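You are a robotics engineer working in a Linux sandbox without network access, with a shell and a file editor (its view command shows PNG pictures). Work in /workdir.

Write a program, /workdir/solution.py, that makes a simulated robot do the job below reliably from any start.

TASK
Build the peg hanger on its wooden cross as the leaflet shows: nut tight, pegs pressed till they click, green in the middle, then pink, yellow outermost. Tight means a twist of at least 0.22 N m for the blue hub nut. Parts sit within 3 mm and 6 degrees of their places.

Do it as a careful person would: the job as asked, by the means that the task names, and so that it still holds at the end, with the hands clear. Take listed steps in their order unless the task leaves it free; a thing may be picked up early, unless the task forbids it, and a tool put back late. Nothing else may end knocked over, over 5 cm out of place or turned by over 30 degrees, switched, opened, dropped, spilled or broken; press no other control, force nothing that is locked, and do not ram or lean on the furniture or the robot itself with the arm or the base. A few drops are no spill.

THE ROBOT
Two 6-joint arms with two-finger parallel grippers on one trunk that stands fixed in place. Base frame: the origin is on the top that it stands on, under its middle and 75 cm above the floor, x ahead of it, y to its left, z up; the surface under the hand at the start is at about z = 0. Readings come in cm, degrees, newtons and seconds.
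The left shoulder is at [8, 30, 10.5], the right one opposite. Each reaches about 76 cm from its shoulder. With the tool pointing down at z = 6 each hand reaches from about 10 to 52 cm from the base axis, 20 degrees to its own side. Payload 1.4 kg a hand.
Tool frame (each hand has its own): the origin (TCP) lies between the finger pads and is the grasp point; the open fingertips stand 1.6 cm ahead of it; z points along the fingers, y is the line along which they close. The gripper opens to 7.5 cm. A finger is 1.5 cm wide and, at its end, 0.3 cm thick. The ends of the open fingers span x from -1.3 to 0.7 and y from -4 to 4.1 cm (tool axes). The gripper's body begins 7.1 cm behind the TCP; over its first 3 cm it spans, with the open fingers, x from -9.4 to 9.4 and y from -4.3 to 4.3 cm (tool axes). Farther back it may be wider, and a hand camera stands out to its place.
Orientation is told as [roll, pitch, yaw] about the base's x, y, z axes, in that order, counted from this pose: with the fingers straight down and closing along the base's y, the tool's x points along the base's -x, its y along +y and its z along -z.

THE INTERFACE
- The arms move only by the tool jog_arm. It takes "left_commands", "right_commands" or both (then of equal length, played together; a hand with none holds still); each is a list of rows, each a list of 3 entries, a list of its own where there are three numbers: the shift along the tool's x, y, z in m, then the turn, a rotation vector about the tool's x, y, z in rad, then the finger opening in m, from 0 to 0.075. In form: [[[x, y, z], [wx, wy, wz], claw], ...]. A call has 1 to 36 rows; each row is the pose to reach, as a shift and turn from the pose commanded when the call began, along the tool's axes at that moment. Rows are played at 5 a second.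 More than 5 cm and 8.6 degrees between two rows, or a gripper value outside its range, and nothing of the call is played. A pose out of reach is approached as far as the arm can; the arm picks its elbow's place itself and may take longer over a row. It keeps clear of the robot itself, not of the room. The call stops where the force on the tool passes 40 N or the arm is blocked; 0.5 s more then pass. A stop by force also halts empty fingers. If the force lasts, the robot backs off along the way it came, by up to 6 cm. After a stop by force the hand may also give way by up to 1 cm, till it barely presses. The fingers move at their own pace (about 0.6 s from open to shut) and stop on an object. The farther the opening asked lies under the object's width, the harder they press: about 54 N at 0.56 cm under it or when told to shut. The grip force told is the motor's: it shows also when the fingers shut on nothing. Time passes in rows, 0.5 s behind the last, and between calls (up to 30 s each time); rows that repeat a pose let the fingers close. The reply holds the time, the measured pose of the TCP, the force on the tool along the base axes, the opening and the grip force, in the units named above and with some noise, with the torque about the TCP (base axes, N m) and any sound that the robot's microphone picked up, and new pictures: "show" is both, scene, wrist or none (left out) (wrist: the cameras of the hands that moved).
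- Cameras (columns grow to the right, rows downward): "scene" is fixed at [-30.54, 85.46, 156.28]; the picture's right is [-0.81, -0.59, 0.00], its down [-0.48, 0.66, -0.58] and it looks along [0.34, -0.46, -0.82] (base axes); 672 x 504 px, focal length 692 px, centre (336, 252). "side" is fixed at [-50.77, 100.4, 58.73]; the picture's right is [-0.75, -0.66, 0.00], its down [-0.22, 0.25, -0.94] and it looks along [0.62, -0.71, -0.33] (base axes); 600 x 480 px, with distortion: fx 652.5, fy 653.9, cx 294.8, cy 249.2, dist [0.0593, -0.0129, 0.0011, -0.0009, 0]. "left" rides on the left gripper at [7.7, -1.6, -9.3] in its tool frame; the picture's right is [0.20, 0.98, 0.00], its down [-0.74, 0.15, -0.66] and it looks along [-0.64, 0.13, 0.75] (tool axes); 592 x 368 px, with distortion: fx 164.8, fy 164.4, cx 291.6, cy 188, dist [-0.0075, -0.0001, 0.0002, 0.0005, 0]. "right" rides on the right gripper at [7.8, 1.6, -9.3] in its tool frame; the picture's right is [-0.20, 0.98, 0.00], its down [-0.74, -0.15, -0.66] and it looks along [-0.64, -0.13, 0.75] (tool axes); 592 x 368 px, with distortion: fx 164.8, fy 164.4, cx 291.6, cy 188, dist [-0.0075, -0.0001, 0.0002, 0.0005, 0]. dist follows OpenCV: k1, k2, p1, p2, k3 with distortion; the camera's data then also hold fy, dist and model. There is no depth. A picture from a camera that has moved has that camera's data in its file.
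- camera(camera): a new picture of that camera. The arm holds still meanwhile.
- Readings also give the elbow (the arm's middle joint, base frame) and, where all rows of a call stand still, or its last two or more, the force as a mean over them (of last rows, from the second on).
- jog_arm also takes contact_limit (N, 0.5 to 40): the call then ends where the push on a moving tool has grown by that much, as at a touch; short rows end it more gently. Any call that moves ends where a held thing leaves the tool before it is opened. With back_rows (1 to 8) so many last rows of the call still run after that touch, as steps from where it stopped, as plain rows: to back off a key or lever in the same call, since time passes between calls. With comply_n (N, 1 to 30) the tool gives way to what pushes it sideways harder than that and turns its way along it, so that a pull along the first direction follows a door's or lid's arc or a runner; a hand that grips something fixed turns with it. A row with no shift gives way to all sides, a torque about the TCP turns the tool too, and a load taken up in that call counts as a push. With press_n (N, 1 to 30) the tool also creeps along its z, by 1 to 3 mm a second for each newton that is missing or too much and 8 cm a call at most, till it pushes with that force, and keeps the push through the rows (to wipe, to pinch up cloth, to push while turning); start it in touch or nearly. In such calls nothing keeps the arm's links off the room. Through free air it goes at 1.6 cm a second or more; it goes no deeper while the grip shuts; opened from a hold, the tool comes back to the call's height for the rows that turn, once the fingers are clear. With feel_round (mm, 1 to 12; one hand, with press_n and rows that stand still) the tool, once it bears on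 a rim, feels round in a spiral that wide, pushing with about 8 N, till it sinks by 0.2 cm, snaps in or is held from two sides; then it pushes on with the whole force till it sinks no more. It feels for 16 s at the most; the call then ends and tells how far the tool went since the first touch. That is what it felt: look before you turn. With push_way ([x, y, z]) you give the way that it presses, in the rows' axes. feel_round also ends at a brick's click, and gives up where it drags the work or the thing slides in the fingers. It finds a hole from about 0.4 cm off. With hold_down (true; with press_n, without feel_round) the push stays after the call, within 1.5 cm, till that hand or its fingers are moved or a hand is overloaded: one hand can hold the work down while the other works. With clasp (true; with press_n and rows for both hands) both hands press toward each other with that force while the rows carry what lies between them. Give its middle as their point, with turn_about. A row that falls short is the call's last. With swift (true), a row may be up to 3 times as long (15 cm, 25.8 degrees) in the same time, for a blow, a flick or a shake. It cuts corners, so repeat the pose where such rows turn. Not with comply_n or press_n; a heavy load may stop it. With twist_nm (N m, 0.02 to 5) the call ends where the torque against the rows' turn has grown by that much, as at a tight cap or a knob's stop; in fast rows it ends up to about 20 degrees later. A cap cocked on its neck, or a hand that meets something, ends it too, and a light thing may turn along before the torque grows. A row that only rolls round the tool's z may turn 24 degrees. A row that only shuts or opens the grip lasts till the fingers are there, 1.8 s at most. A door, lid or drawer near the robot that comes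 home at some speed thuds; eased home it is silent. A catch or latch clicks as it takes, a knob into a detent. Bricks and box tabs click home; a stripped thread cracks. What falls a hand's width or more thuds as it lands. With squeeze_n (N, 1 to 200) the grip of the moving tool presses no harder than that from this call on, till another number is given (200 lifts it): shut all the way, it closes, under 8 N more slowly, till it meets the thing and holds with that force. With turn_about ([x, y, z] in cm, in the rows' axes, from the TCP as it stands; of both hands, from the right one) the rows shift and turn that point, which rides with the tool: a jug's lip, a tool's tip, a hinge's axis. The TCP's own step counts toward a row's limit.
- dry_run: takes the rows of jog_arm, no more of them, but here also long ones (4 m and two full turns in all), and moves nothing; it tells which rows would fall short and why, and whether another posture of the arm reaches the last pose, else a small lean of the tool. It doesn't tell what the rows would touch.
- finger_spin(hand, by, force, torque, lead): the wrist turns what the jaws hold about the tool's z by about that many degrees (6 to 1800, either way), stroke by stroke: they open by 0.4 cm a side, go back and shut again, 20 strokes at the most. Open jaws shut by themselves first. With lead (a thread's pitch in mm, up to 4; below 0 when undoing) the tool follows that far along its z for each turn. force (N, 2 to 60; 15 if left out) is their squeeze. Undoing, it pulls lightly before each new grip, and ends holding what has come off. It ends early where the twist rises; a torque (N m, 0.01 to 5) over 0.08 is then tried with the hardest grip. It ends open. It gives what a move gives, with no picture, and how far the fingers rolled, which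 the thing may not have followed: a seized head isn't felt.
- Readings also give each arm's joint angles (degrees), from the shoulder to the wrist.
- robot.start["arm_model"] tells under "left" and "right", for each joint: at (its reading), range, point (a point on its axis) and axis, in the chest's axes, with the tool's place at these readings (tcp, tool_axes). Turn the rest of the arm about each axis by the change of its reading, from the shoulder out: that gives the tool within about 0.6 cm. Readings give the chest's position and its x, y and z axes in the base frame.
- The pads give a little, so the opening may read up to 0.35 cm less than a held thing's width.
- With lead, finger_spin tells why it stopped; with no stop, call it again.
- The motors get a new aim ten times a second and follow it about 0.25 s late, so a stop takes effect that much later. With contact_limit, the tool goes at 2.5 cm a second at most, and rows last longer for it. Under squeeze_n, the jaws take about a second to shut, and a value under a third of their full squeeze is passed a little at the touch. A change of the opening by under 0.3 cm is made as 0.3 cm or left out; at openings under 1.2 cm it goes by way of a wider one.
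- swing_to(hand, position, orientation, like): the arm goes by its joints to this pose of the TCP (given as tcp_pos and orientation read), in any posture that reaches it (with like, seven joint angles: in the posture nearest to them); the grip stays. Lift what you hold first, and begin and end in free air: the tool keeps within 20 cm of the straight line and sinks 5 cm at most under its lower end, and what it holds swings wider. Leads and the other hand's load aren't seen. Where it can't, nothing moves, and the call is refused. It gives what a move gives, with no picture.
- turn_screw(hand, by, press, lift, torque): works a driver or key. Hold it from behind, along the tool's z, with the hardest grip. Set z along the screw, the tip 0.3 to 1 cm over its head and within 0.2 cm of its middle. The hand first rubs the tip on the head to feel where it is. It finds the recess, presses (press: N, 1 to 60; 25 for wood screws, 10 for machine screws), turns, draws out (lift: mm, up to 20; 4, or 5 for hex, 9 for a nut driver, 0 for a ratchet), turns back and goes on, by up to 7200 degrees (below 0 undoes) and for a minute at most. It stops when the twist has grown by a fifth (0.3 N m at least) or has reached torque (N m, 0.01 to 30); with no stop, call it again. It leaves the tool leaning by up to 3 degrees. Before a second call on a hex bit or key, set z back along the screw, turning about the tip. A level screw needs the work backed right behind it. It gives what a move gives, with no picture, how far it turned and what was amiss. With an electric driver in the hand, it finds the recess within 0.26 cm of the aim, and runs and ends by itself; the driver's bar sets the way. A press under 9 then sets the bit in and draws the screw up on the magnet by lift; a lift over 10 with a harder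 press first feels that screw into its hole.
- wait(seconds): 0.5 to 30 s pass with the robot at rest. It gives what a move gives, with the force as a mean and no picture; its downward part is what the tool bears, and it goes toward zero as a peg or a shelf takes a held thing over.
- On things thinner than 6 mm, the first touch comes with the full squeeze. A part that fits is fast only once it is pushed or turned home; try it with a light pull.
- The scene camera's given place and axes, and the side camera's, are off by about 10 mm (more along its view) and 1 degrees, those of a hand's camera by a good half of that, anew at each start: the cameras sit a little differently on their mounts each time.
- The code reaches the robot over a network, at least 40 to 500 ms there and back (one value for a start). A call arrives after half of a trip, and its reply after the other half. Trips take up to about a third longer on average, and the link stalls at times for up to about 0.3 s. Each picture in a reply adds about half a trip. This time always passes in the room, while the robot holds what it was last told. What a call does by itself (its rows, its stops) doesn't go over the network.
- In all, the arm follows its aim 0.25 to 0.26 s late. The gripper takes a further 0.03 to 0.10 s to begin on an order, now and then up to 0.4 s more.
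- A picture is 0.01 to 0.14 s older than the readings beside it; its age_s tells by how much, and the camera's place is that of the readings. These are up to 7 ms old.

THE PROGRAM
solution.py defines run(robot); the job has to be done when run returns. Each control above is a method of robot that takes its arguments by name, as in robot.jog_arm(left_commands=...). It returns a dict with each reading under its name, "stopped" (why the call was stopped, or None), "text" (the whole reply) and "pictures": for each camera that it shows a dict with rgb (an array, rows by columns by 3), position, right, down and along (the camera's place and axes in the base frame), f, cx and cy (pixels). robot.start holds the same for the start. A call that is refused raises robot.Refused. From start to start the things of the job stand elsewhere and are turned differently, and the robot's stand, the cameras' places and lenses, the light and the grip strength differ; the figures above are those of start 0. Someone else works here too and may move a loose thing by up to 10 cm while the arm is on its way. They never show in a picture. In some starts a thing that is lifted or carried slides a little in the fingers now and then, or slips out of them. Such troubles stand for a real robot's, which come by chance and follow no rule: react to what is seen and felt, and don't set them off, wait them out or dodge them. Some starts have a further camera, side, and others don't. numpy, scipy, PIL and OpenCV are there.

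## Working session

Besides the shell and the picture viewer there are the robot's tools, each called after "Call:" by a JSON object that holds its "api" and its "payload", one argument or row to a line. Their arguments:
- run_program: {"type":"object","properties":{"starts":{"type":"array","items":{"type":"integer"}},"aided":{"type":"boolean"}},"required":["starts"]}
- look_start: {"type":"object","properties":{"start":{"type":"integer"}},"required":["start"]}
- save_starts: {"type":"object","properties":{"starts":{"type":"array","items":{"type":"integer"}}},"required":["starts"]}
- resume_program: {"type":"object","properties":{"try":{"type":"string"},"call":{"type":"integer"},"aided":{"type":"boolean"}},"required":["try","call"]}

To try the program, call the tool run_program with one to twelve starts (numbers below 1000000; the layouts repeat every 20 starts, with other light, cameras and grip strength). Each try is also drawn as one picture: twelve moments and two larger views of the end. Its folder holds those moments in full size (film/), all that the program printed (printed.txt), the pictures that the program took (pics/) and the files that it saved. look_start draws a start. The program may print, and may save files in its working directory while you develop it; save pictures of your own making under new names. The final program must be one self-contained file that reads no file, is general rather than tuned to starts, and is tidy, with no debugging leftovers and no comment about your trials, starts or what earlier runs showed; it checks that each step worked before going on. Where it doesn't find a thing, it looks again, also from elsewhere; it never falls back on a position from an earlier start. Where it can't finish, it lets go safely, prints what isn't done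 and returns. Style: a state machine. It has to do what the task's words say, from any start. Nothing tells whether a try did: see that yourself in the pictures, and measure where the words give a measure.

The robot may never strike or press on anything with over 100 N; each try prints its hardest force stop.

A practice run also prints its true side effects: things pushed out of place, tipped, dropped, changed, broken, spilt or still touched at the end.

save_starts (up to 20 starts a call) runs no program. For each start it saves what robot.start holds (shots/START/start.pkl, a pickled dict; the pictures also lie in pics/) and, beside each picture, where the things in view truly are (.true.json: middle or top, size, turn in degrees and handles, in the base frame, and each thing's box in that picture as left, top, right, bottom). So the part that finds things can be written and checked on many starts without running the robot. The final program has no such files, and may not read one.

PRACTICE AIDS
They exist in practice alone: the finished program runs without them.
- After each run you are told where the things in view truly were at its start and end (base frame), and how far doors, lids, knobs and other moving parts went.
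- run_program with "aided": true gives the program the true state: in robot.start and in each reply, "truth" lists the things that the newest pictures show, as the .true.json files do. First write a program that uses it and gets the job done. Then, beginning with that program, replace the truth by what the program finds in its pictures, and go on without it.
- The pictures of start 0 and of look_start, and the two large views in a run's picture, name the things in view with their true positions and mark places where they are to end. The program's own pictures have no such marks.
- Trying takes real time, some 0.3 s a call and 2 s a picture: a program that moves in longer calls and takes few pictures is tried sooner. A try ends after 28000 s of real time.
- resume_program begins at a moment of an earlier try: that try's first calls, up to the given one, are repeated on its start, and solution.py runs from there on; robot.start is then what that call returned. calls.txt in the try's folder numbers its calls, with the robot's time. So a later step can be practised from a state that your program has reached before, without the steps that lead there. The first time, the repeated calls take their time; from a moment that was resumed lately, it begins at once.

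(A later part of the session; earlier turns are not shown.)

```bash
cd /workdir; cat src/00_head.py src/10_geom.py src/15_models.py src/20_kin.py src/25_kinds.py
```

```text
"""Builds the peg hanger on its wooden cross.

Both hand cameras locate themselves by the board in every picture; the parts are found by
their colours and measured by their outlines. One hand works while the other one watches.
"""
import contextlib
import enum
import functools
import itertools
from dataclasses import dataclass

import cv2
import numpy as np
from scipy import ndimage, optimize
from scipy.spatial.transform import Rotation
# ---------------------------------------------------------------------------
# Poses (4 x 4 matrices, centimetres)
# ---------------------------------------------------------------------------
EX, EY, EZ = np.eye(3)
TOOL_DOWN = np.diag([-1.0, 1.0, -1.0])


def unit(v):
    return v / np.linalg.norm(v, axis=-1, keepdims=True)


def batches(rows, size):
    return (rows[k:k + size] for k in range(0, len(rows), size))


def rot(axis, degrees):
    return Rotation.from_rotvec(unit(np.asarray(axis, float)) * np.radians(degrees)).as_matrix()


def pose(position=(0, 0, 0), turn=None):
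    out = np.eye(4)
    out[:3, 3] = position
    if turn is not None:
        out[:3, :3] = turn
    return out


def inverse(a):
    return pose(-a[:3, :3].T @ a[:3, 3], a[:3, :3].T)


def apply(a, points):
    return np.asarray(points, float) @ a[:3, :3].T + a[:3, 3]


def from_twist(x):
    return pose(x[:3], Rotation.from_rotvec(x[3:]).as_matrix())


def to_twist(a):
    return np.r_[a[:3, 3], Rotation.from_matrix(a[:3, :3]).as_rotvec()]


def turned(a, point, axis, degrees):
    """A pose turned about an axis through a point, both in the outer frame."""
    return pose(point, rot(axis, degrees)) @ pose(-np.asarray(point, float)) @ a


def shifted(a, shift):
    """One pose, or a stack of them, moved along the outer frame's axes."""
    return pose(shift) @ a


def gap(a, b):
    """Distance (cm) and angle (degrees) between two poses."""
    x = to_twist(inverse(a) @ b)
    return np.linalg.norm(x[:3]), np.degrees(np.linalg.norm(x[3:]))


def angle(u, v):
    return np.degrees(np.arccos(np.clip(unit(u) @ unit(v), -1, 1)))


def heading(v):
    return np.degrees(np.arctan2(v[1], v[0]))


def wrap(degrees):
    return (degrees + 180) % 360 - 180


def spread(cm, degrees):
    """Information matrix of a pose that is known this well along and about its own axes."""
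    return np.diag(1 / np.r_[np.ones(3) * cm, np.ones(3) * np.radians(degrees)] ** 2)


# ---------------------------------------------------------------------------
# Shapes: unions of convex solids
# ---------------------------------------------------------------------------
TABLE, MAT, WOOD, BLUE, WHITE, PINK, YELLOW, GREEN, DARK, OTHER = range(10)


def loft(lower, upper, colour, traced=True):
    """Convex solid between two polygons; only traced solids lend their outline to a fit."""
    return np.asarray(lower, float), np.asarray(upper, float), colour, traced


def prism(outline, z0, z1, colour, traced=True):
    outline = np.asarray(outline, float)
    one = np.ones((len(outline), 1))
    return loft(np.hstack([outline, z0 * one]), np.hstack([outline, z1 * one]), colour, traced)


def box(x0, x1, y0, y1, z0, z1, colour, traced=True):
    return prism([(x0, y0), (x1, y0), (x1, y1), (x0, y1)], z0, z1, colour, traced)


def arc(x, y, radius, start=0, sweep=360, n=12):
    a = np.radians(start + np.linspace(0, sweep, n, endpoint=sweep < 360))
    return np.c_[x + radius * np.cos(a), y + radius * np.sin(a)]


def rounded(x0, x1, y0, y1, r):
    return np.vstack([arc(x1 - r, y1 - r, r, 0, 90, 4), arc(x0 + r, y1 - r, r, 90, 90, 4),
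                      arc(x0 + r, y0 + r, r, 180, 90, 4), arc(x1 - r, y0 + r, r, 270, 90, 4)])


def cylinder(radius, z0, z1, colour, x=0, n=12, traced=True):
    return prism(arc(x, 0, radius, n=n), z0, z1, colour, traced)


def moved(solid, a):
    return (apply(a, solid[0]), apply(a, solid[1])) + solid[2:]


class Shape:
    """Convex solids as planes (for rays) and as points along their edges."""

    def __init__(self, solids, spacing=0.2):
        corners, normals, offsets, first, edges = [], [], [], [], []
        for index, (lower, upper, _, traced) in enumerate(solids):
            n, v, f = len(lower), len(corners), len(normals)
            middle = (lower.mean(0) + upper.mean(0)) / 2
            faces = np.concatenate([[lower[[0, n // 3, 2 * n // 3]], upper[[0, n // 3, 2 * n // 3]]],
                                    np.stack([lower, np.roll(lower, -1, 0), upper], 1)])
            outward = unit(np.cross(faces[:, 1] - faces[:, 0], faces[:, 2] - faces[:, 0]))
            outward *= np.sign((outward * (faces[:, 0] - middle)).sum(1))[:, None]
            normals += list(outward)
            offsets += list((outward * faces[:, 0]).sum(1))
            corners += list(lower) + list(upper)
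            first.append(f)
            for k in range(n if traced else 0):
                j, side = (k + 1) % n, f + 2 + k
                edges += [(v + k, v + j, f, side, index), (v + n + k, v + n + j, f + 1, side, index),
                          (v + j, v + n + j, side, f + 2 + j, index)]
        self.corners, self.normals, self.offsets = np.array(corners), np.array(normals), np.array(offsets)
        self.first = np.array(first)
        self.colours = np.array([s[2] for s in solids])
        self.middle = (self.corners.min(0) + self.corners.max(0)) / 2
        self.radius = np.linalg.norm(self.corners - self.middle, axis=1).max()
        edges = np.array(edges, int).reshape(-1, 5)
        span = self.corners[edges[:, 1]] - self.corners[edges[:, 0]]
        counts = np.maximum(1, np.round(np.linalg.norm(span, axis=1) / spacing)).astype(int)
        self.edges = np.repeat(edges, counts, axis=0)
        self.share = np.concatenate([(np.arange(c) + 0.5) / c for c in counts] or [np.zeros(0)])
        span = np.repeat(span, counts, axis=0)
        self.points = self.corners[self.edges[:, 0]] + self.share[:, None] * span
        self.tangents = unit(span)

    def cast(self, origin, rays):
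        """Distance along each unit ray to the first solid (inf for a miss), and that solid."""
        distance, solid = np.full(len(rays), np.inf), np.zeros(len(rays), int)
        to_middle = self.middle - origin
        along = rays @ to_middle
        near = np.flatnonzero(to_middle @ to_middle - np.maximum(along, 0) ** 2 < self.radius ** 2)
        for some in batches(near, 3000):
            slope = (rays[some] @ self.normals.T).astype(np.float32)
            slope[slope == 0] = 1e-9
            t = (self.offsets - self.normals @ origin).astype(np.float32) / slope
            enter = np.maximum.reduceat(np.where(slope < 0, t, -np.inf), self.first, axis=1)
            leave = np.minimum.reduceat(np.where(slope > 0, t, np.inf), self.first, axis=1)
            enter[(enter >= leave) | (enter <= 0)] = np.inf
            distance[some], solid[some] = enter.min(1), enter.argmin(1)
        return distance, solid


def block(x0, x1, y0, y1, z0, z1, place=np.eye(4), corner=0):
    """A box to keep clear of: pose, half sizes and the radius of its upright corners."""
    middle = (x0 + x1) / 2, (y0 + y1) / 2, (z0 + z1) / 2
    return place @ pose(middle), (x1 - middle[0], y1 - middle[1], z1 - middle[2], corner)


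def drum(radius, z0, z1, x=0):
    return block(x - radius, x + radius, -radius, radius, z0, z1, corner=radius)


class Obstacles:
    def __init__(self, blocks):
        back = np.array([inverse(place) for place, _ in blocks], np.float32)
        sizes = np.array([size for _, size in blocks], np.float32).T
        self.axes, self.shifts = back[:, :3, :3].transpose(1, 2, 0), back[:, :3, 3].T[:, None]
        self.corners = sizes[3]
        self.cores = (sizes[:3] - np.outer((1, 1, 0), self.corners)).astype(np.float32)[:, None]

    def distance(self, points):
        """Distance of each point from the nearest block; 0 inside one."""
        flat, out = points.reshape(-1, 3).astype(np.float32), []
        for some in batches(flat, 1000):
            x, y, z = np.maximum(np.abs(some @ self.axes + self.shifts) - self.cores, 0)
            out.append((np.maximum(np.sqrt(x * x + y * y) - self.corners, 0) ** 2 + z * z).min(1))
        return np.sqrt(np.concatenate(out)).reshape(points.shape[:-1])
# ---------------------------------------------------------------------------
# The kit and its surroundings. The board's frame is the program's world:
# origin on the table under the hub, x toward the leaflet, z up.
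# ---------------------------------------------------------------------------
MAT_TOP, RAIL_TOP, HUB_TOP, BOLT_TOP, PIN_RADIUS, STUD = 0.8, 1.7, 8.3, 10.6, 2.4, 0.9
BAR_WIDTH, BAR_TOP, ARM_STUDS = 1.2, 1.1, {PINK: 4.4, YELLOW: 9.4}
NUT_WIDTH, FLANGE_WIDTH, NUT_TOP, PITCH = 3.4, 5.8, 2.1, 0.2
PEG_THICKNESS, PEG_HEAD_WIDTH = 1.3, 1.55
QUARTERS = [pose(turn=rot(EZ, 90 * k)) for k in range(4)]
ON_EDGE = pose(turn=rot(EX, 90))

RACKS = [(x - 0.87, x + 0.87, -32.97, -17.03, MAT_TOP, 1.38) for x in (-7.5, -0.5, 6.5)]
RAILS = [(x - 0.36, x + 0.36, 16.04, 33.47, MAT_TOP, RAIL_TOP) for x in (0, 7)]
FIN, POST = (4.7, 12.77, -0.47, 0.47, MAT_TOP, 8.27), (3.2, 4.67, -1.16, 1.16, MAT_TOP, 7.8)
LUGS = [(3.5, 4.4, y, y + 0.3, HUB_TOP, 8.9) for y in (-1.05, 0.75)]
BOARD = Shape([prism(rounded(-13.09, 13.09, -35.6, 35.6, 1.0), 0.76, 0.77, MAT)]
              + [moved(box(*size, WOOD), q) for q in QUARTERS for size in (FIN, POST)]
              + [box(*size, WOOD) for size in RACKS + RAILS], 0.3)
BASIN = (8, 38, -68.5, -37.2, 0, 11)
ROOM = Shape([box(-28, 38, -58, 48, -1, 0, TABLE, False), box(*BASIN, OTHER, False)])
LEAFLET_LEAN = pose(turn=rot(EY, 30.4))
LEAFLET_FACE = Shape([moved(box(0, 0.3, -21, 21, 0, 30, WHITE), LEAFLET_LEAN)], 0.4)

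GROUND = [block(-60, 60, -90, 90, -5, 0), block(-13.5, 13.5, -36, 36, -1, MAT_TOP)]
RAIL_BLOCKS = [block(*size) for size in RAILS]
FURNITURE = ([block(38, 60, -90, 90, 0, 90), block(*BASIN), drum(4.7, 0, HUB_TOP)]
             + [block(*size, q) for q in QUARTERS for size in [FIN] + LUGS] + [block(*size) for size in RACKS])
MAST = [drum(6.5, 0, 12), block(-40, 2.5, -3, 3, 0, 90)]  # in the robot's frame

# An arm's frame lies under its eye, x along the bar; nut and peg stand on their origins.
HUB = Shape([cylinder(4.6, 7.93, 8.31, BLUE, n=36), cylinder(0.65, HUB_TOP, 10.58, BLUE, n=8)]
            + [moved(box(*size, BLUE, False), q) for q in QUARTERS for size in LUGS], 0.2)
ARM = Shape([cylinder(0.78, 0.04, 1.13, WHITE, n=16),
             prism(np.vstack([[(0, 0.58), (0, -0.58)], arc(9.75, 0, 0.58, -90, 180, 7)]), 0.04, 1.08, WHITE)]
            + [cylinder(0.29, 1.08, 1.97, WHITE, x, 8) for x in ARM_STUDS.values()], 0.12)
NUT = Shape([cylinder(2.9, 0.04, 0.34, BLUE, n=28), cylinder(1.66, 0.34, 2.05, BLUE, n=20),
             cylinder(0.28, 2.05, 2.99, BLUE, n=8)], 0.15)
PEG_OUTLINES = [[(-0.34, 6.21), (-0.77, 4.82), (-0.63, 3.62), (0.63, 3.62), (0.77, 4.82), (0.34, 6.21)]] + [
    [(side * 0.63, 3.62), (side * 1.08, 1.34), (side * 0.85, 1.31), (0, 3.62)] for side in (1, -1)]
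PEGS = {c: Shape([cylinder(0.6, 0.01, 1.27, c), box(-0.12, 0.12, -0.3, 0.3, 1.27, 3.3, c, False)]
                 + [moved(prism(outline, -0.63, 0.63, c), ON_EDGE) for outline in PEG_OUTLINES], 0.12)
        for c in (GREEN, PINK, YELLOW)}

# Cross-sections of a finger in the tool's frame: z, x from and to, y from and to beyond the pad.
FINGER = np.array([(1.6, -0.48, 0.7, 0, 0.2), (0.7, -1.38, 0.7, 0, 0.4), (-0.5, -2.31, 0.7, 0.02, 0.54),
                   (-3.0, -4.59, 0.75, 0.19, 1.45), (-5.0, -6.19, 0.8, 0.28, 2.27),
                   (-6.1, -7.0, 0.8, 0.35, 2.35)])
LINKS = [Shape([solid]) for solid in (
    cylinder(3.9, -11, 0, OTHER, traced=False),
    moved(prism(rounded(-3.1, 3.1, -3.1, 30, 3), -3.6, 3.6, OTHER, False), ON_EDGE),
    box(-10, 4, -4, 4, -4, 28, OTHER, False), box(-4, 4, -4, 4, -4, 11, OTHER, False))]


@functools.lru_cache(32)
def gripper_shape(width):
    solids = [box(-9, 0.8, -5.2, 5.2, -20, -5.9, DARK, False)]
    for side in (1, -1):
        rings = [[(x, side * (width / 2 + y), z) for x, y in ((x0, y0), (x1, y0), (x1, y1), (x0, y1))]
                 for z, x0, x1, y0, y1 in FINGER]
        solids += [loft(rings[k], rings[k + 1], DARK, k < 4) for k in range(5)]
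    return Shape(solids, 0.1)


@functools.lru_cache(32)
def gripper_balls(width):
    """Balls (x, y, z, radius in the tool's frame) that cover fingers, body and wrist."""
    balls = []
    for z in (1.5, 0.9, 0.2, -0.6, -1.5, -2.5, -3.7, -5.0):
        x0, x1, y0, y1 = (np.interp(-z, -FINGER[:, 0], FINGER[:, k]) for k in range(1, 5))
        r = (y1 - y0) / 2
        for x in np.linspace(x0 + r, x1 - r, 2 + int((x1 - x0) / (0.7 + 2 * r))):
            balls += [(x, side * (width / 2 + y0 + r), z, r) for side in (1, -1)]
    reach = max(3.4, width / 2 + 1.2)
    balls += [(x, y, -7.6, 1.9) for x in np.linspace(-7.8, -0.7, 4) for y in np.linspace(-reach, reach, 4)]
    return np.array(balls + [(-CRANK, 0, z, 3.8) for z in (-11.0, -14.0, -17.0)])
# ---------------------------------------------------------------------------
# Kinematics of one arm, in the frame of its shoulder's swing axis
# ---------------------------------------------------------------------------
SHOULDER_OFFSET, UPPER_ARM, FOREARM, FOREARM_OFFSET = 2.0, 26.4, 24.5, 6.0
WRIST, HAND, CRANK = 7.39, 16.64, 4.41
JOINT_AXES = np.array([EZ, EY, EY, EY, -EX, EZ])
JOINT_SKEWS = [np.pad(np.cross(np.eye(3), axis), (0, 1)) for axis in JOINT_AXES]
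JOINT_OFFSETS = np.array([(0, 0, 0), (SHOULDER_OFFSET, 0, 0), (0, 0, UPPER_ARM),
                          (-FOREARM_OFFSET, 0, FOREARM), (0, 0, WRIST), (0, 0, 0)])
JOINT_LOW = np.array([-140, -80, 29, -86, -80, -115])
JOINT_HIGH = np.array([140, 110, 160, 87, 80, 115])
JOINT_STIFFNESS = np.array([80, 80, 80, 10, 10, 10])  # N m per radian


def joints_for(tools):
    """Joint angles (degrees) of one tool pose or of a stack of them; NaN where out of reach."""
    x, z = tools[..., :3, 0], tools[..., :3, 2]
    wrist = tools[..., :3, 3] - HAND * z - CRANK * x
    swing = np.arctan2(wrist[..., 1], wrist[..., 0])
    out = np.stack([np.cos(swing), np.sin(swing), 0 * swing], -1)
    pitch = np.arctan2((z * out).sum(-1), z[..., 2]) % (2 * np.pi)
    r = np.hypot(wrist[..., 0], wrist[..., 1]) - SHOULDER_OFFSET - WRIST * np.sin(pitch)
    h = wrist[..., 2] - WRIST * np.cos(pitch)
    fore = np.hypot(FOREARM, FOREARM_OFFSET)
    cosine = (r * r + h * h - UPPER_ARM ** 2 - fore ** 2) / (2 * UPPER_ARM * fore)
    bend = np.where(np.abs(cosine) < 1, np.arccos(np.clip(cosine, -1, 1)), np.nan)
    shoulder = np.arctan2(r, h) - np.arctan2(fore * np.sin(bend), UPPER_ARM + fore * np.cos(bend))
    elbow = bend + np.arctan2(FOREARM_OFFSET, FOREARM)
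    sideways = np.arcsin(np.clip((z * np.cross(EZ, out)).sum(-1), -1, 1))
    zero = np.cos(pitch)[..., None] * out - np.sin(pitch)[..., None] * EZ
    roll = np.arctan2((x * np.cross(z, zero)).sum(-1), (x * zero).sum(-1))
    return np.degrees(np.stack([swing, shoulder, elbow, pitch - shoulder - elbow, sideways, roll], -1))


def leeway(joints):
    """Degrees that the tightest joint has left; negative where a pose is out of reach."""
    return np.nan_to_num(np.minimum(joints - JOINT_LOW, JOINT_HIGH - joints).min(-1), nan=-99)


def chain(joints):
    """Frames of the six joints and of the tool, for one set of angles or for a stack."""
    frame, frames = np.eye(4), []
    for k in range(6):
        a, skew = np.radians(joints[..., k, None, None]), JOINT_SKEWS[k]
        frame = frame @ (pose(JOINT_OFFSETS[k]) + np.sin(a) * skew + (1 - np.cos(a)) * (skew @ skew))
        frames.append(frame)
    return frames + [frame @ pose((CRANK, 0, HAND))]


def through(stops):
    """Joint angles in small steps from each of these stops to the next."""
    counts = 2 + (np.abs(np.diff(stops, axis=0) * (1, 1, 1, 0.6, 0.6, 0.3)).max(1) / 1.5).astype(int)
    return np.vstack([stops[0]] + [np.linspace(a, b, n)[1:] for a, b, n in zip(stops, stops[1:], counts)])


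def flex(joints, point):
    """Degrees by which the joints have to be told farther, per newton, to push straight down.

    `point`, in the tool's frame, is where the push acts.
    """
    frames = chain(joints)
    at = frames[6][..., :3, :3] @ point + frames[6][..., :3, 3]
    levers = [(np.cross(EZ, at - f[..., :3, 3]) * (f[..., :3, :3] @ axis)).sum(-1) for f, axis in zip(frames, JOINT_AXES)]
    return np.degrees(np.stack(levers, -1) / 100 / JOINT_STIFFNESS)


def gravity_torques(joints):
    """About what each joint bears of the arm's own weight (N m)."""
    frames = chain(joints)
    at = np.stack([f[..., :3, 3] for f in frames], -2)
    weights = [(1, 0.12, (at[..., 1, :] + at[..., 2, :]) / 2), (2, 0.10, (at[..., 2, :] + at[..., 3, :]) / 2),
               (3, 0.085, at[..., 4, :]), (5, 0.07, at[..., 5, :] + 7 * frames[5][..., :3, 2])]
    return np.stack([sum(w * (np.cross(EZ, p - at[..., k, :]) * (frames[k][..., :3, :3] @ JOINT_AXES[k])).sum(-1)
                         for link, w, p in weights if link >= k) for k in range(6)], -1)


class Calibration:
    """Kalman filter for where the tool truly is, in the board's frame, at given joint readings.

    Its state: six joint offsets, six joint compliances, and small poses of base and tool.
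    """
    DOUBT = np.r_[[1.5, 1.5, 1.5, 2.0, 2.5, 2.0], [0.0, 0.2, 0.3, 1.0, 3.0, 0.0],
                  [3.0, 3.0, 0.2], np.radians([0.7, 0.9, 3.0]), [0.15] * 3, np.radians([0.4] * 3)]
    PLAY = np.r_[[0.07] * 3, np.radians([0.15, 0.15, 0.25])]

    def __init__(self, base, joints):
        """The readings are taken to be right within millimetres in position, but not in angle."""
        self.origin = base
        self.state, self.doubt = np.zeros(24), np.diag(self.DOUBT ** 2)
        slope = self._slope(joints)[:3]
        slope[:, 12:18] = 0
        gain = self.doubt @ slope.T @ np.linalg.inv(slope @ self.doubt @ slope.T + np.eye(3) * 0.5 ** 2)
        self.doubt = self.doubt - gain @ slope @ self.doubt

    def base(self, state=None):
        return self.origin @ from_twist((self.state if state is None else state)[12:18])

    def frames(self, joints, state=None):
        x = self.state if state is None else state
        frames = [self.base(x) @ f for f in chain(joints + x[:6] + x[6:12] * gravity_torques(joints))]
        return frames[:6] + [frames[6] @ from_twist(x[18:])]

    def tool(self, joints, state=None):
        return self.frames(joints, state)[6]

    def joints(self, tools):
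        """The joint readings at which the tool has these true poses."""
        joints = free = joints_for(inverse(self.base()) @ tools @ inverse(from_twist(self.state[18:]))) - self.state[:6]
        for _ in range(2):
            joints = free - self.state[6:12] * gravity_torques(np.nan_to_num(joints))
        return joints

    def _slope(self, joints):
        back = inverse(self.tool(joints))
        return np.array([to_twist(back @ self.tool(joints, self.state + d)) for d in np.eye(24) * 1e-4]).T * 1e4

    def info(self, joints):
        """How well the tool's pose is known at these readings, about its own axes."""
        slope = self._slope(joints)
        return np.linalg.inv(slope @ self.doubt @ slope.T + np.diag(self.PLAY ** 2))

    def learn(self, joints, seen, info):
        """Take in a fit of the tool's pose that had this filter's own forecast as its prior."""
        forecast = self.info(joints)
        gain = self.doubt @ self._slope(joints).T @ forecast
        self.state = self.state + gain @ to_twist(inverse(self.tool(joints)) @ seen)
        self.doubt = (self.doubt - gain @ (np.linalg.inv(forecast) - np.linalg.inv(info)) @ gain.T
                      + np.diag((0.004 * self.DOUBT) ** 2))
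# ---------------------------------------------------------------------------
# Kinds of parts: how they look, how they can be held, and where they belong
# ---------------------------------------------------------------------------
DEEP, SHALLOW, TIPS = (-0.4, 0, 0.4), (-0.05, 0, 1.15), (0.1, 0, 1.45)


def pinch(point, yaw, tilt, pad):
    """Tool pose, tilted about its closing axis, that has its own point `pad` at `point`."""
    return pose(point, rot(EZ, yaw) @ rot(EY, tilt) @ TOOL_DOWN) @ pose(-np.array(pad, float))


@dataclass(eq=False)
class Kind:
    """What the program knows of one kind of part. Everything is given in the part's frame."""
    name: str
    colour: int
    shape: Shape
    hull: list          # blocks that cover it
    balls: list = ()    # the same as balls, for when it is carried
    core: list = ()     # points that show its colour from every side
    axis: tuple = (0, 0, 1)  # its long axis
    rests: list = ()    # turns in which it tends to lie, the upright one first
    likes: list = ()    # moves after which it covers much the same pixels
    topples: list = ()  # (cost, turn) in which it may be let go to come upright, or onto its side
    pinches: list = ()  # (cost, point, turn of the closing axis from y, pad, width, good for seating)
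    yaws: list = (0,)   # turns about its z after which it is the same
    entry: float = STUD  # how far above its seat it meets the pin, bolt or stud
    force: float = 0    # with which it is pressed home (N)

    def middle(self):
        return np.mean(self.core, 0)

    def ups(self):
        """The directions that may point up when it lies at rest."""
        return np.array([rot(EZ, yaw) @ rest[2] for rest in self.rests for yaw in self.yaws])

    def restfulness(self, place):
        """1 for a pose that lies flat on one of its rests, less for one that leans."""
        return (self.ups @ place[2, :3]).max()

    def grasps(self):
        """Costs, tool poses, widths and fitness for seating of all grasps with room for the fingers."""
        found, hull = [], Obstacles(self.hull)
        for cost, point, axis, pad, width, proper in self.pinches:
            tools = np.array([pose(point, axis) @ pinch((0, 0, 0), yaw, tilt, pad)
                              for yaw in (0, 180) for tilt in range(-180, 180, 4)])
            balls = gripper_balls(width + 0.2)
            centres = balls[:, :3] @ tools[:, :3, :3].transpose(0, 2, 1) + tools[:, None, :3, 3]
            tools = tools[(hull.distance(centres) > balls[:, 3] + 0.08).all(1)]
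            found += [(cost, tool, width, proper) for yaw in self.yaws if yaw < 180
                      for tool in pose(turn=rot(EZ, yaw)) @ tools]
        return [np.array(column) for column in zip(*found)]


HUB_KIND = Kind('hub', BLUE, HUB, [drum(0.7, HUB_TOP, BOLT_TOP)])
ARM_KIND = Kind(
    'white arm', WHITE, ARM,
    hull=[drum(0.8, 0, BAR_TOP), block(0, 10.35, -0.6, 0.6, 0, BAR_TOP)]
    + [drum(0.3, BAR_TOP, BAR_TOP + STUD, x) for x in ARM_STUDS.values()],
    balls=[(x, 0, 0.8, 0.9) for x in np.linspace(0, 9.7, 9)],
    core=[(x, 0, 0.55) for x in np.linspace(0.6, 10, 14)] + [(-0.55, 0, 0.55), (0, 0.5, 0.55), (0, -0.5, 0.55)],
    axis=(1, 0, 0), rests=[rot(EX, roll) for roll in (0, 90, -90, 140, -140)],
    likes=[turned(turned(pose(), (0, 0, 0.55), EX, roll), (4.75, 0, 0), EZ, yaw)
           for yaw in (0, 180) for roll in (0, 90, -90, 180)],
    topples=[(cost, rot(EX, side * roll)) for side in (1, -1)
             for cost, roll in ((0, 0), (2, 20), (3, 30), (4, 36), (30, 110), (30, 124))],
    pinches=[(abs(x - 3.4) / 2 + extra, (x, 0, 0.6), np.eye(3), pad, BAR_WIDTH, True)
             for x in (3.4, 4.6, 6.0, 7.4) for extra, pad in ((0, SHALLOW), (0.8, TIPS))]
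    + [(abs(x - 6.4) / 4 + extra, (x, 0, BAR_TOP / 2), rot(EX, 90), pad, BAR_TOP, False)
       for x in (2.4, 6.4, 7.2) for extra, pad in ((1, SHALLOW), (1.8, TIPS))],
    force=8)
NUT_KIND = Kind(
    'blue nut', BLUE, NUT,
    hull=[drum(2.9, 0, 0.35), drum(1.7, 0.35, NUT_TOP), drum(0.3, NUT_TOP, NUT_TOP + STUD)],
    balls=[(x, y, 0.3, 0.6) for x, y in arc(0, 0, 2.4)] + [(0, 0, 1.5, 1.8)],
    core=[(x, y, z) for r, z, n in ((2.6, 0.17, 14), (1.4, 1.8, 8)) for x, y in arc(0, 0, r, n=n)],
    rests=[rot(EX, tilt) for tilt in (0, 125, 146)],
    likes=[turned(pose(), (0, 0, 0.6), EX, roll) for roll in (0, 180)],
    topples=[(0, np.eye(3))] + [(tilt / 10, rot((x, y, 0), tilt)) for tilt in (25, 40, 55) for x, y in arc(0, 0, 1)],
    pinches=[(0, (0, 0, 1.25), np.eye(3), SHALLOW, NUT_WIDTH, True),
             (0.8, (0, 0, 1.45), np.eye(3), SHALLOW, NUT_WIDTH, True),
             (2, (0, 0, 0.17), np.eye(3), SHALLOW, FLANGE_WIDTH, False)],
    yaws=range(0, 360, 20), entry=0.1, force=3)
PEG_KINDS = {colour: Kind(
    name, colour, PEGS[colour],
    hull=[drum(0.6, 0, 1.3)] + [block(-x, x, -0.65, 0.65, z0, z1) for x, z0, z1 in (
        (1.08, 1.3, 2.3), (0.9, 2.3, 3), (0.77, 3, 5.4), (0.6, 5.4, 6.2))],
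    balls=[(0, 0, z, 0.9) for z in np.linspace(0.7, 5.5, 6)],
    core=[(0, 0, z) for z in (0.3, 0.9, 3.3, 3.9, 5.4, 5.9)]
    + [(side * x, 0, z) for side in (1, -1) for x, z in ((0.85, 1.7), (0.55, 2.6), (0.55, 4.7))],
    rests=[np.eye(3), rot(EX, 90), rot(EY, 95)],
    likes=[turned(pose(turn=rot(EZ, yaw)), (0, 0, 3.1), EY, flip) for yaw in (0, 45, 90, 135) for flip in (0, 180)],
    topples=[(0, np.eye(3))],
    pinches=[(abs(z - 3.8) / 2 + extra, (0, 0, z), np.eye(3), pad, PEG_THICKNESS, True)
             for z in (3.8, 4.5, 5.2, 5.7) for extra, pad in ((0, DEEP), (1.5, SHALLOW), (2.5, TIPS))]
    + [(extra, (0, 0, z), rot(EZ, 90), pad, PEG_HEAD_WIDTH, False)
       for z in (4.2, 4.8) for extra, pad in ((2, SHALLOW), (2.5, TIPS))],
    yaws=(0, 180), force=22) for colour, name in ((GREEN, 'green peg'), (PINK, 'pink peg'), (YELLOW, 'yellow peg'))}


@dataclass(eq=False)
class Part:
    kind: Kind
    place: np.ndarray


@dataclass(eq=False)
class Seat:
    """Where a part belongs, as a pose on the part that sits on the parent seat."""
    kind: Kind
    parent: 'Seat'
    local: np.ndarray
    part: Part = None
    failures: int = 0

    def place(self):
        return self.parent.part.place @ self.local


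def leaflet(place, half):
    """The leaflet on its stand, `half` wide to either side of the middle of its lower edge."""
    lower, upper = ([(x, -half, z), (19, -half, z), (19, half, z), (x, half, z)] for x, z in ((0, 0), (17, 29)))
    hull = [block(0, 15, -half, half, 0, 33.6, LEAFLET_LEAN)]
    return Part(Kind('leaflet', OTHER, Shape([loft(lower, upper, OTHER, False)]), hull), place)


def seats_on(hub):
    """The seats in the leaflet's order: arms, nut, green peg, pink pegs, yellow pegs."""
    arms = [Seat(ARM_KIND, hub, QUARTERS[k] @ pose((PIN_RADIUS, 0, HUB_TOP))) for k in (0, 1, 3, 2)]
    nut = Seat(NUT_KIND, hub, pose((0, 0, BOLT_TOP - NUT_KIND.entry)))
    green = Seat(PEG_KINDS[GREEN], nut, pose((0, 0, NUT_TOP), rot(EZ, 90)))
    return arms + [nut, green] + [Seat(PEG_KINDS[colour], arm, pose((ARM_STUDS[colour], 0, BAR_TOP)))
                                  for colour in (PINK, YELLOW) for arm in arms]


def nearest_alike(kind, place, known):
    """`place` with that one of the part's like yaws which is nearest to a known pose."""
    return min((place @ pose(turn=rot(EZ, yaw)) for yaw in kind.yaws), key=lambda like: gap(like, known)[1])


def sits(place, seat):
    """Whether a part at this pose is down on its seat."""
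    off = inverse(seat.place()) @ nearest_alike(seat.kind, place, seat.place())
    shift, turn = gap(off, pose())
    if seat.kind is NUT_KIND:
        shift, turn = np.hypot(*off[:2, 3]) + max(off[2, 3], 0), angle(off[:3, 2], EZ)
    return shift < 0.3 and turn < 6 and (seat.kind is not ARM_KIND or angle(off[:3, 2], EZ) < 2.5)


def headroom(part, tool):
    """How far the tool has to rise for its finger tips to be above a part."""
    return apply(part.place, part.kind.shape.corners)[:, 2].max() - apply(tool, [(0.7, 0, 1.6), (-0.5, 0, 1.6)])[:, 2].min()
```

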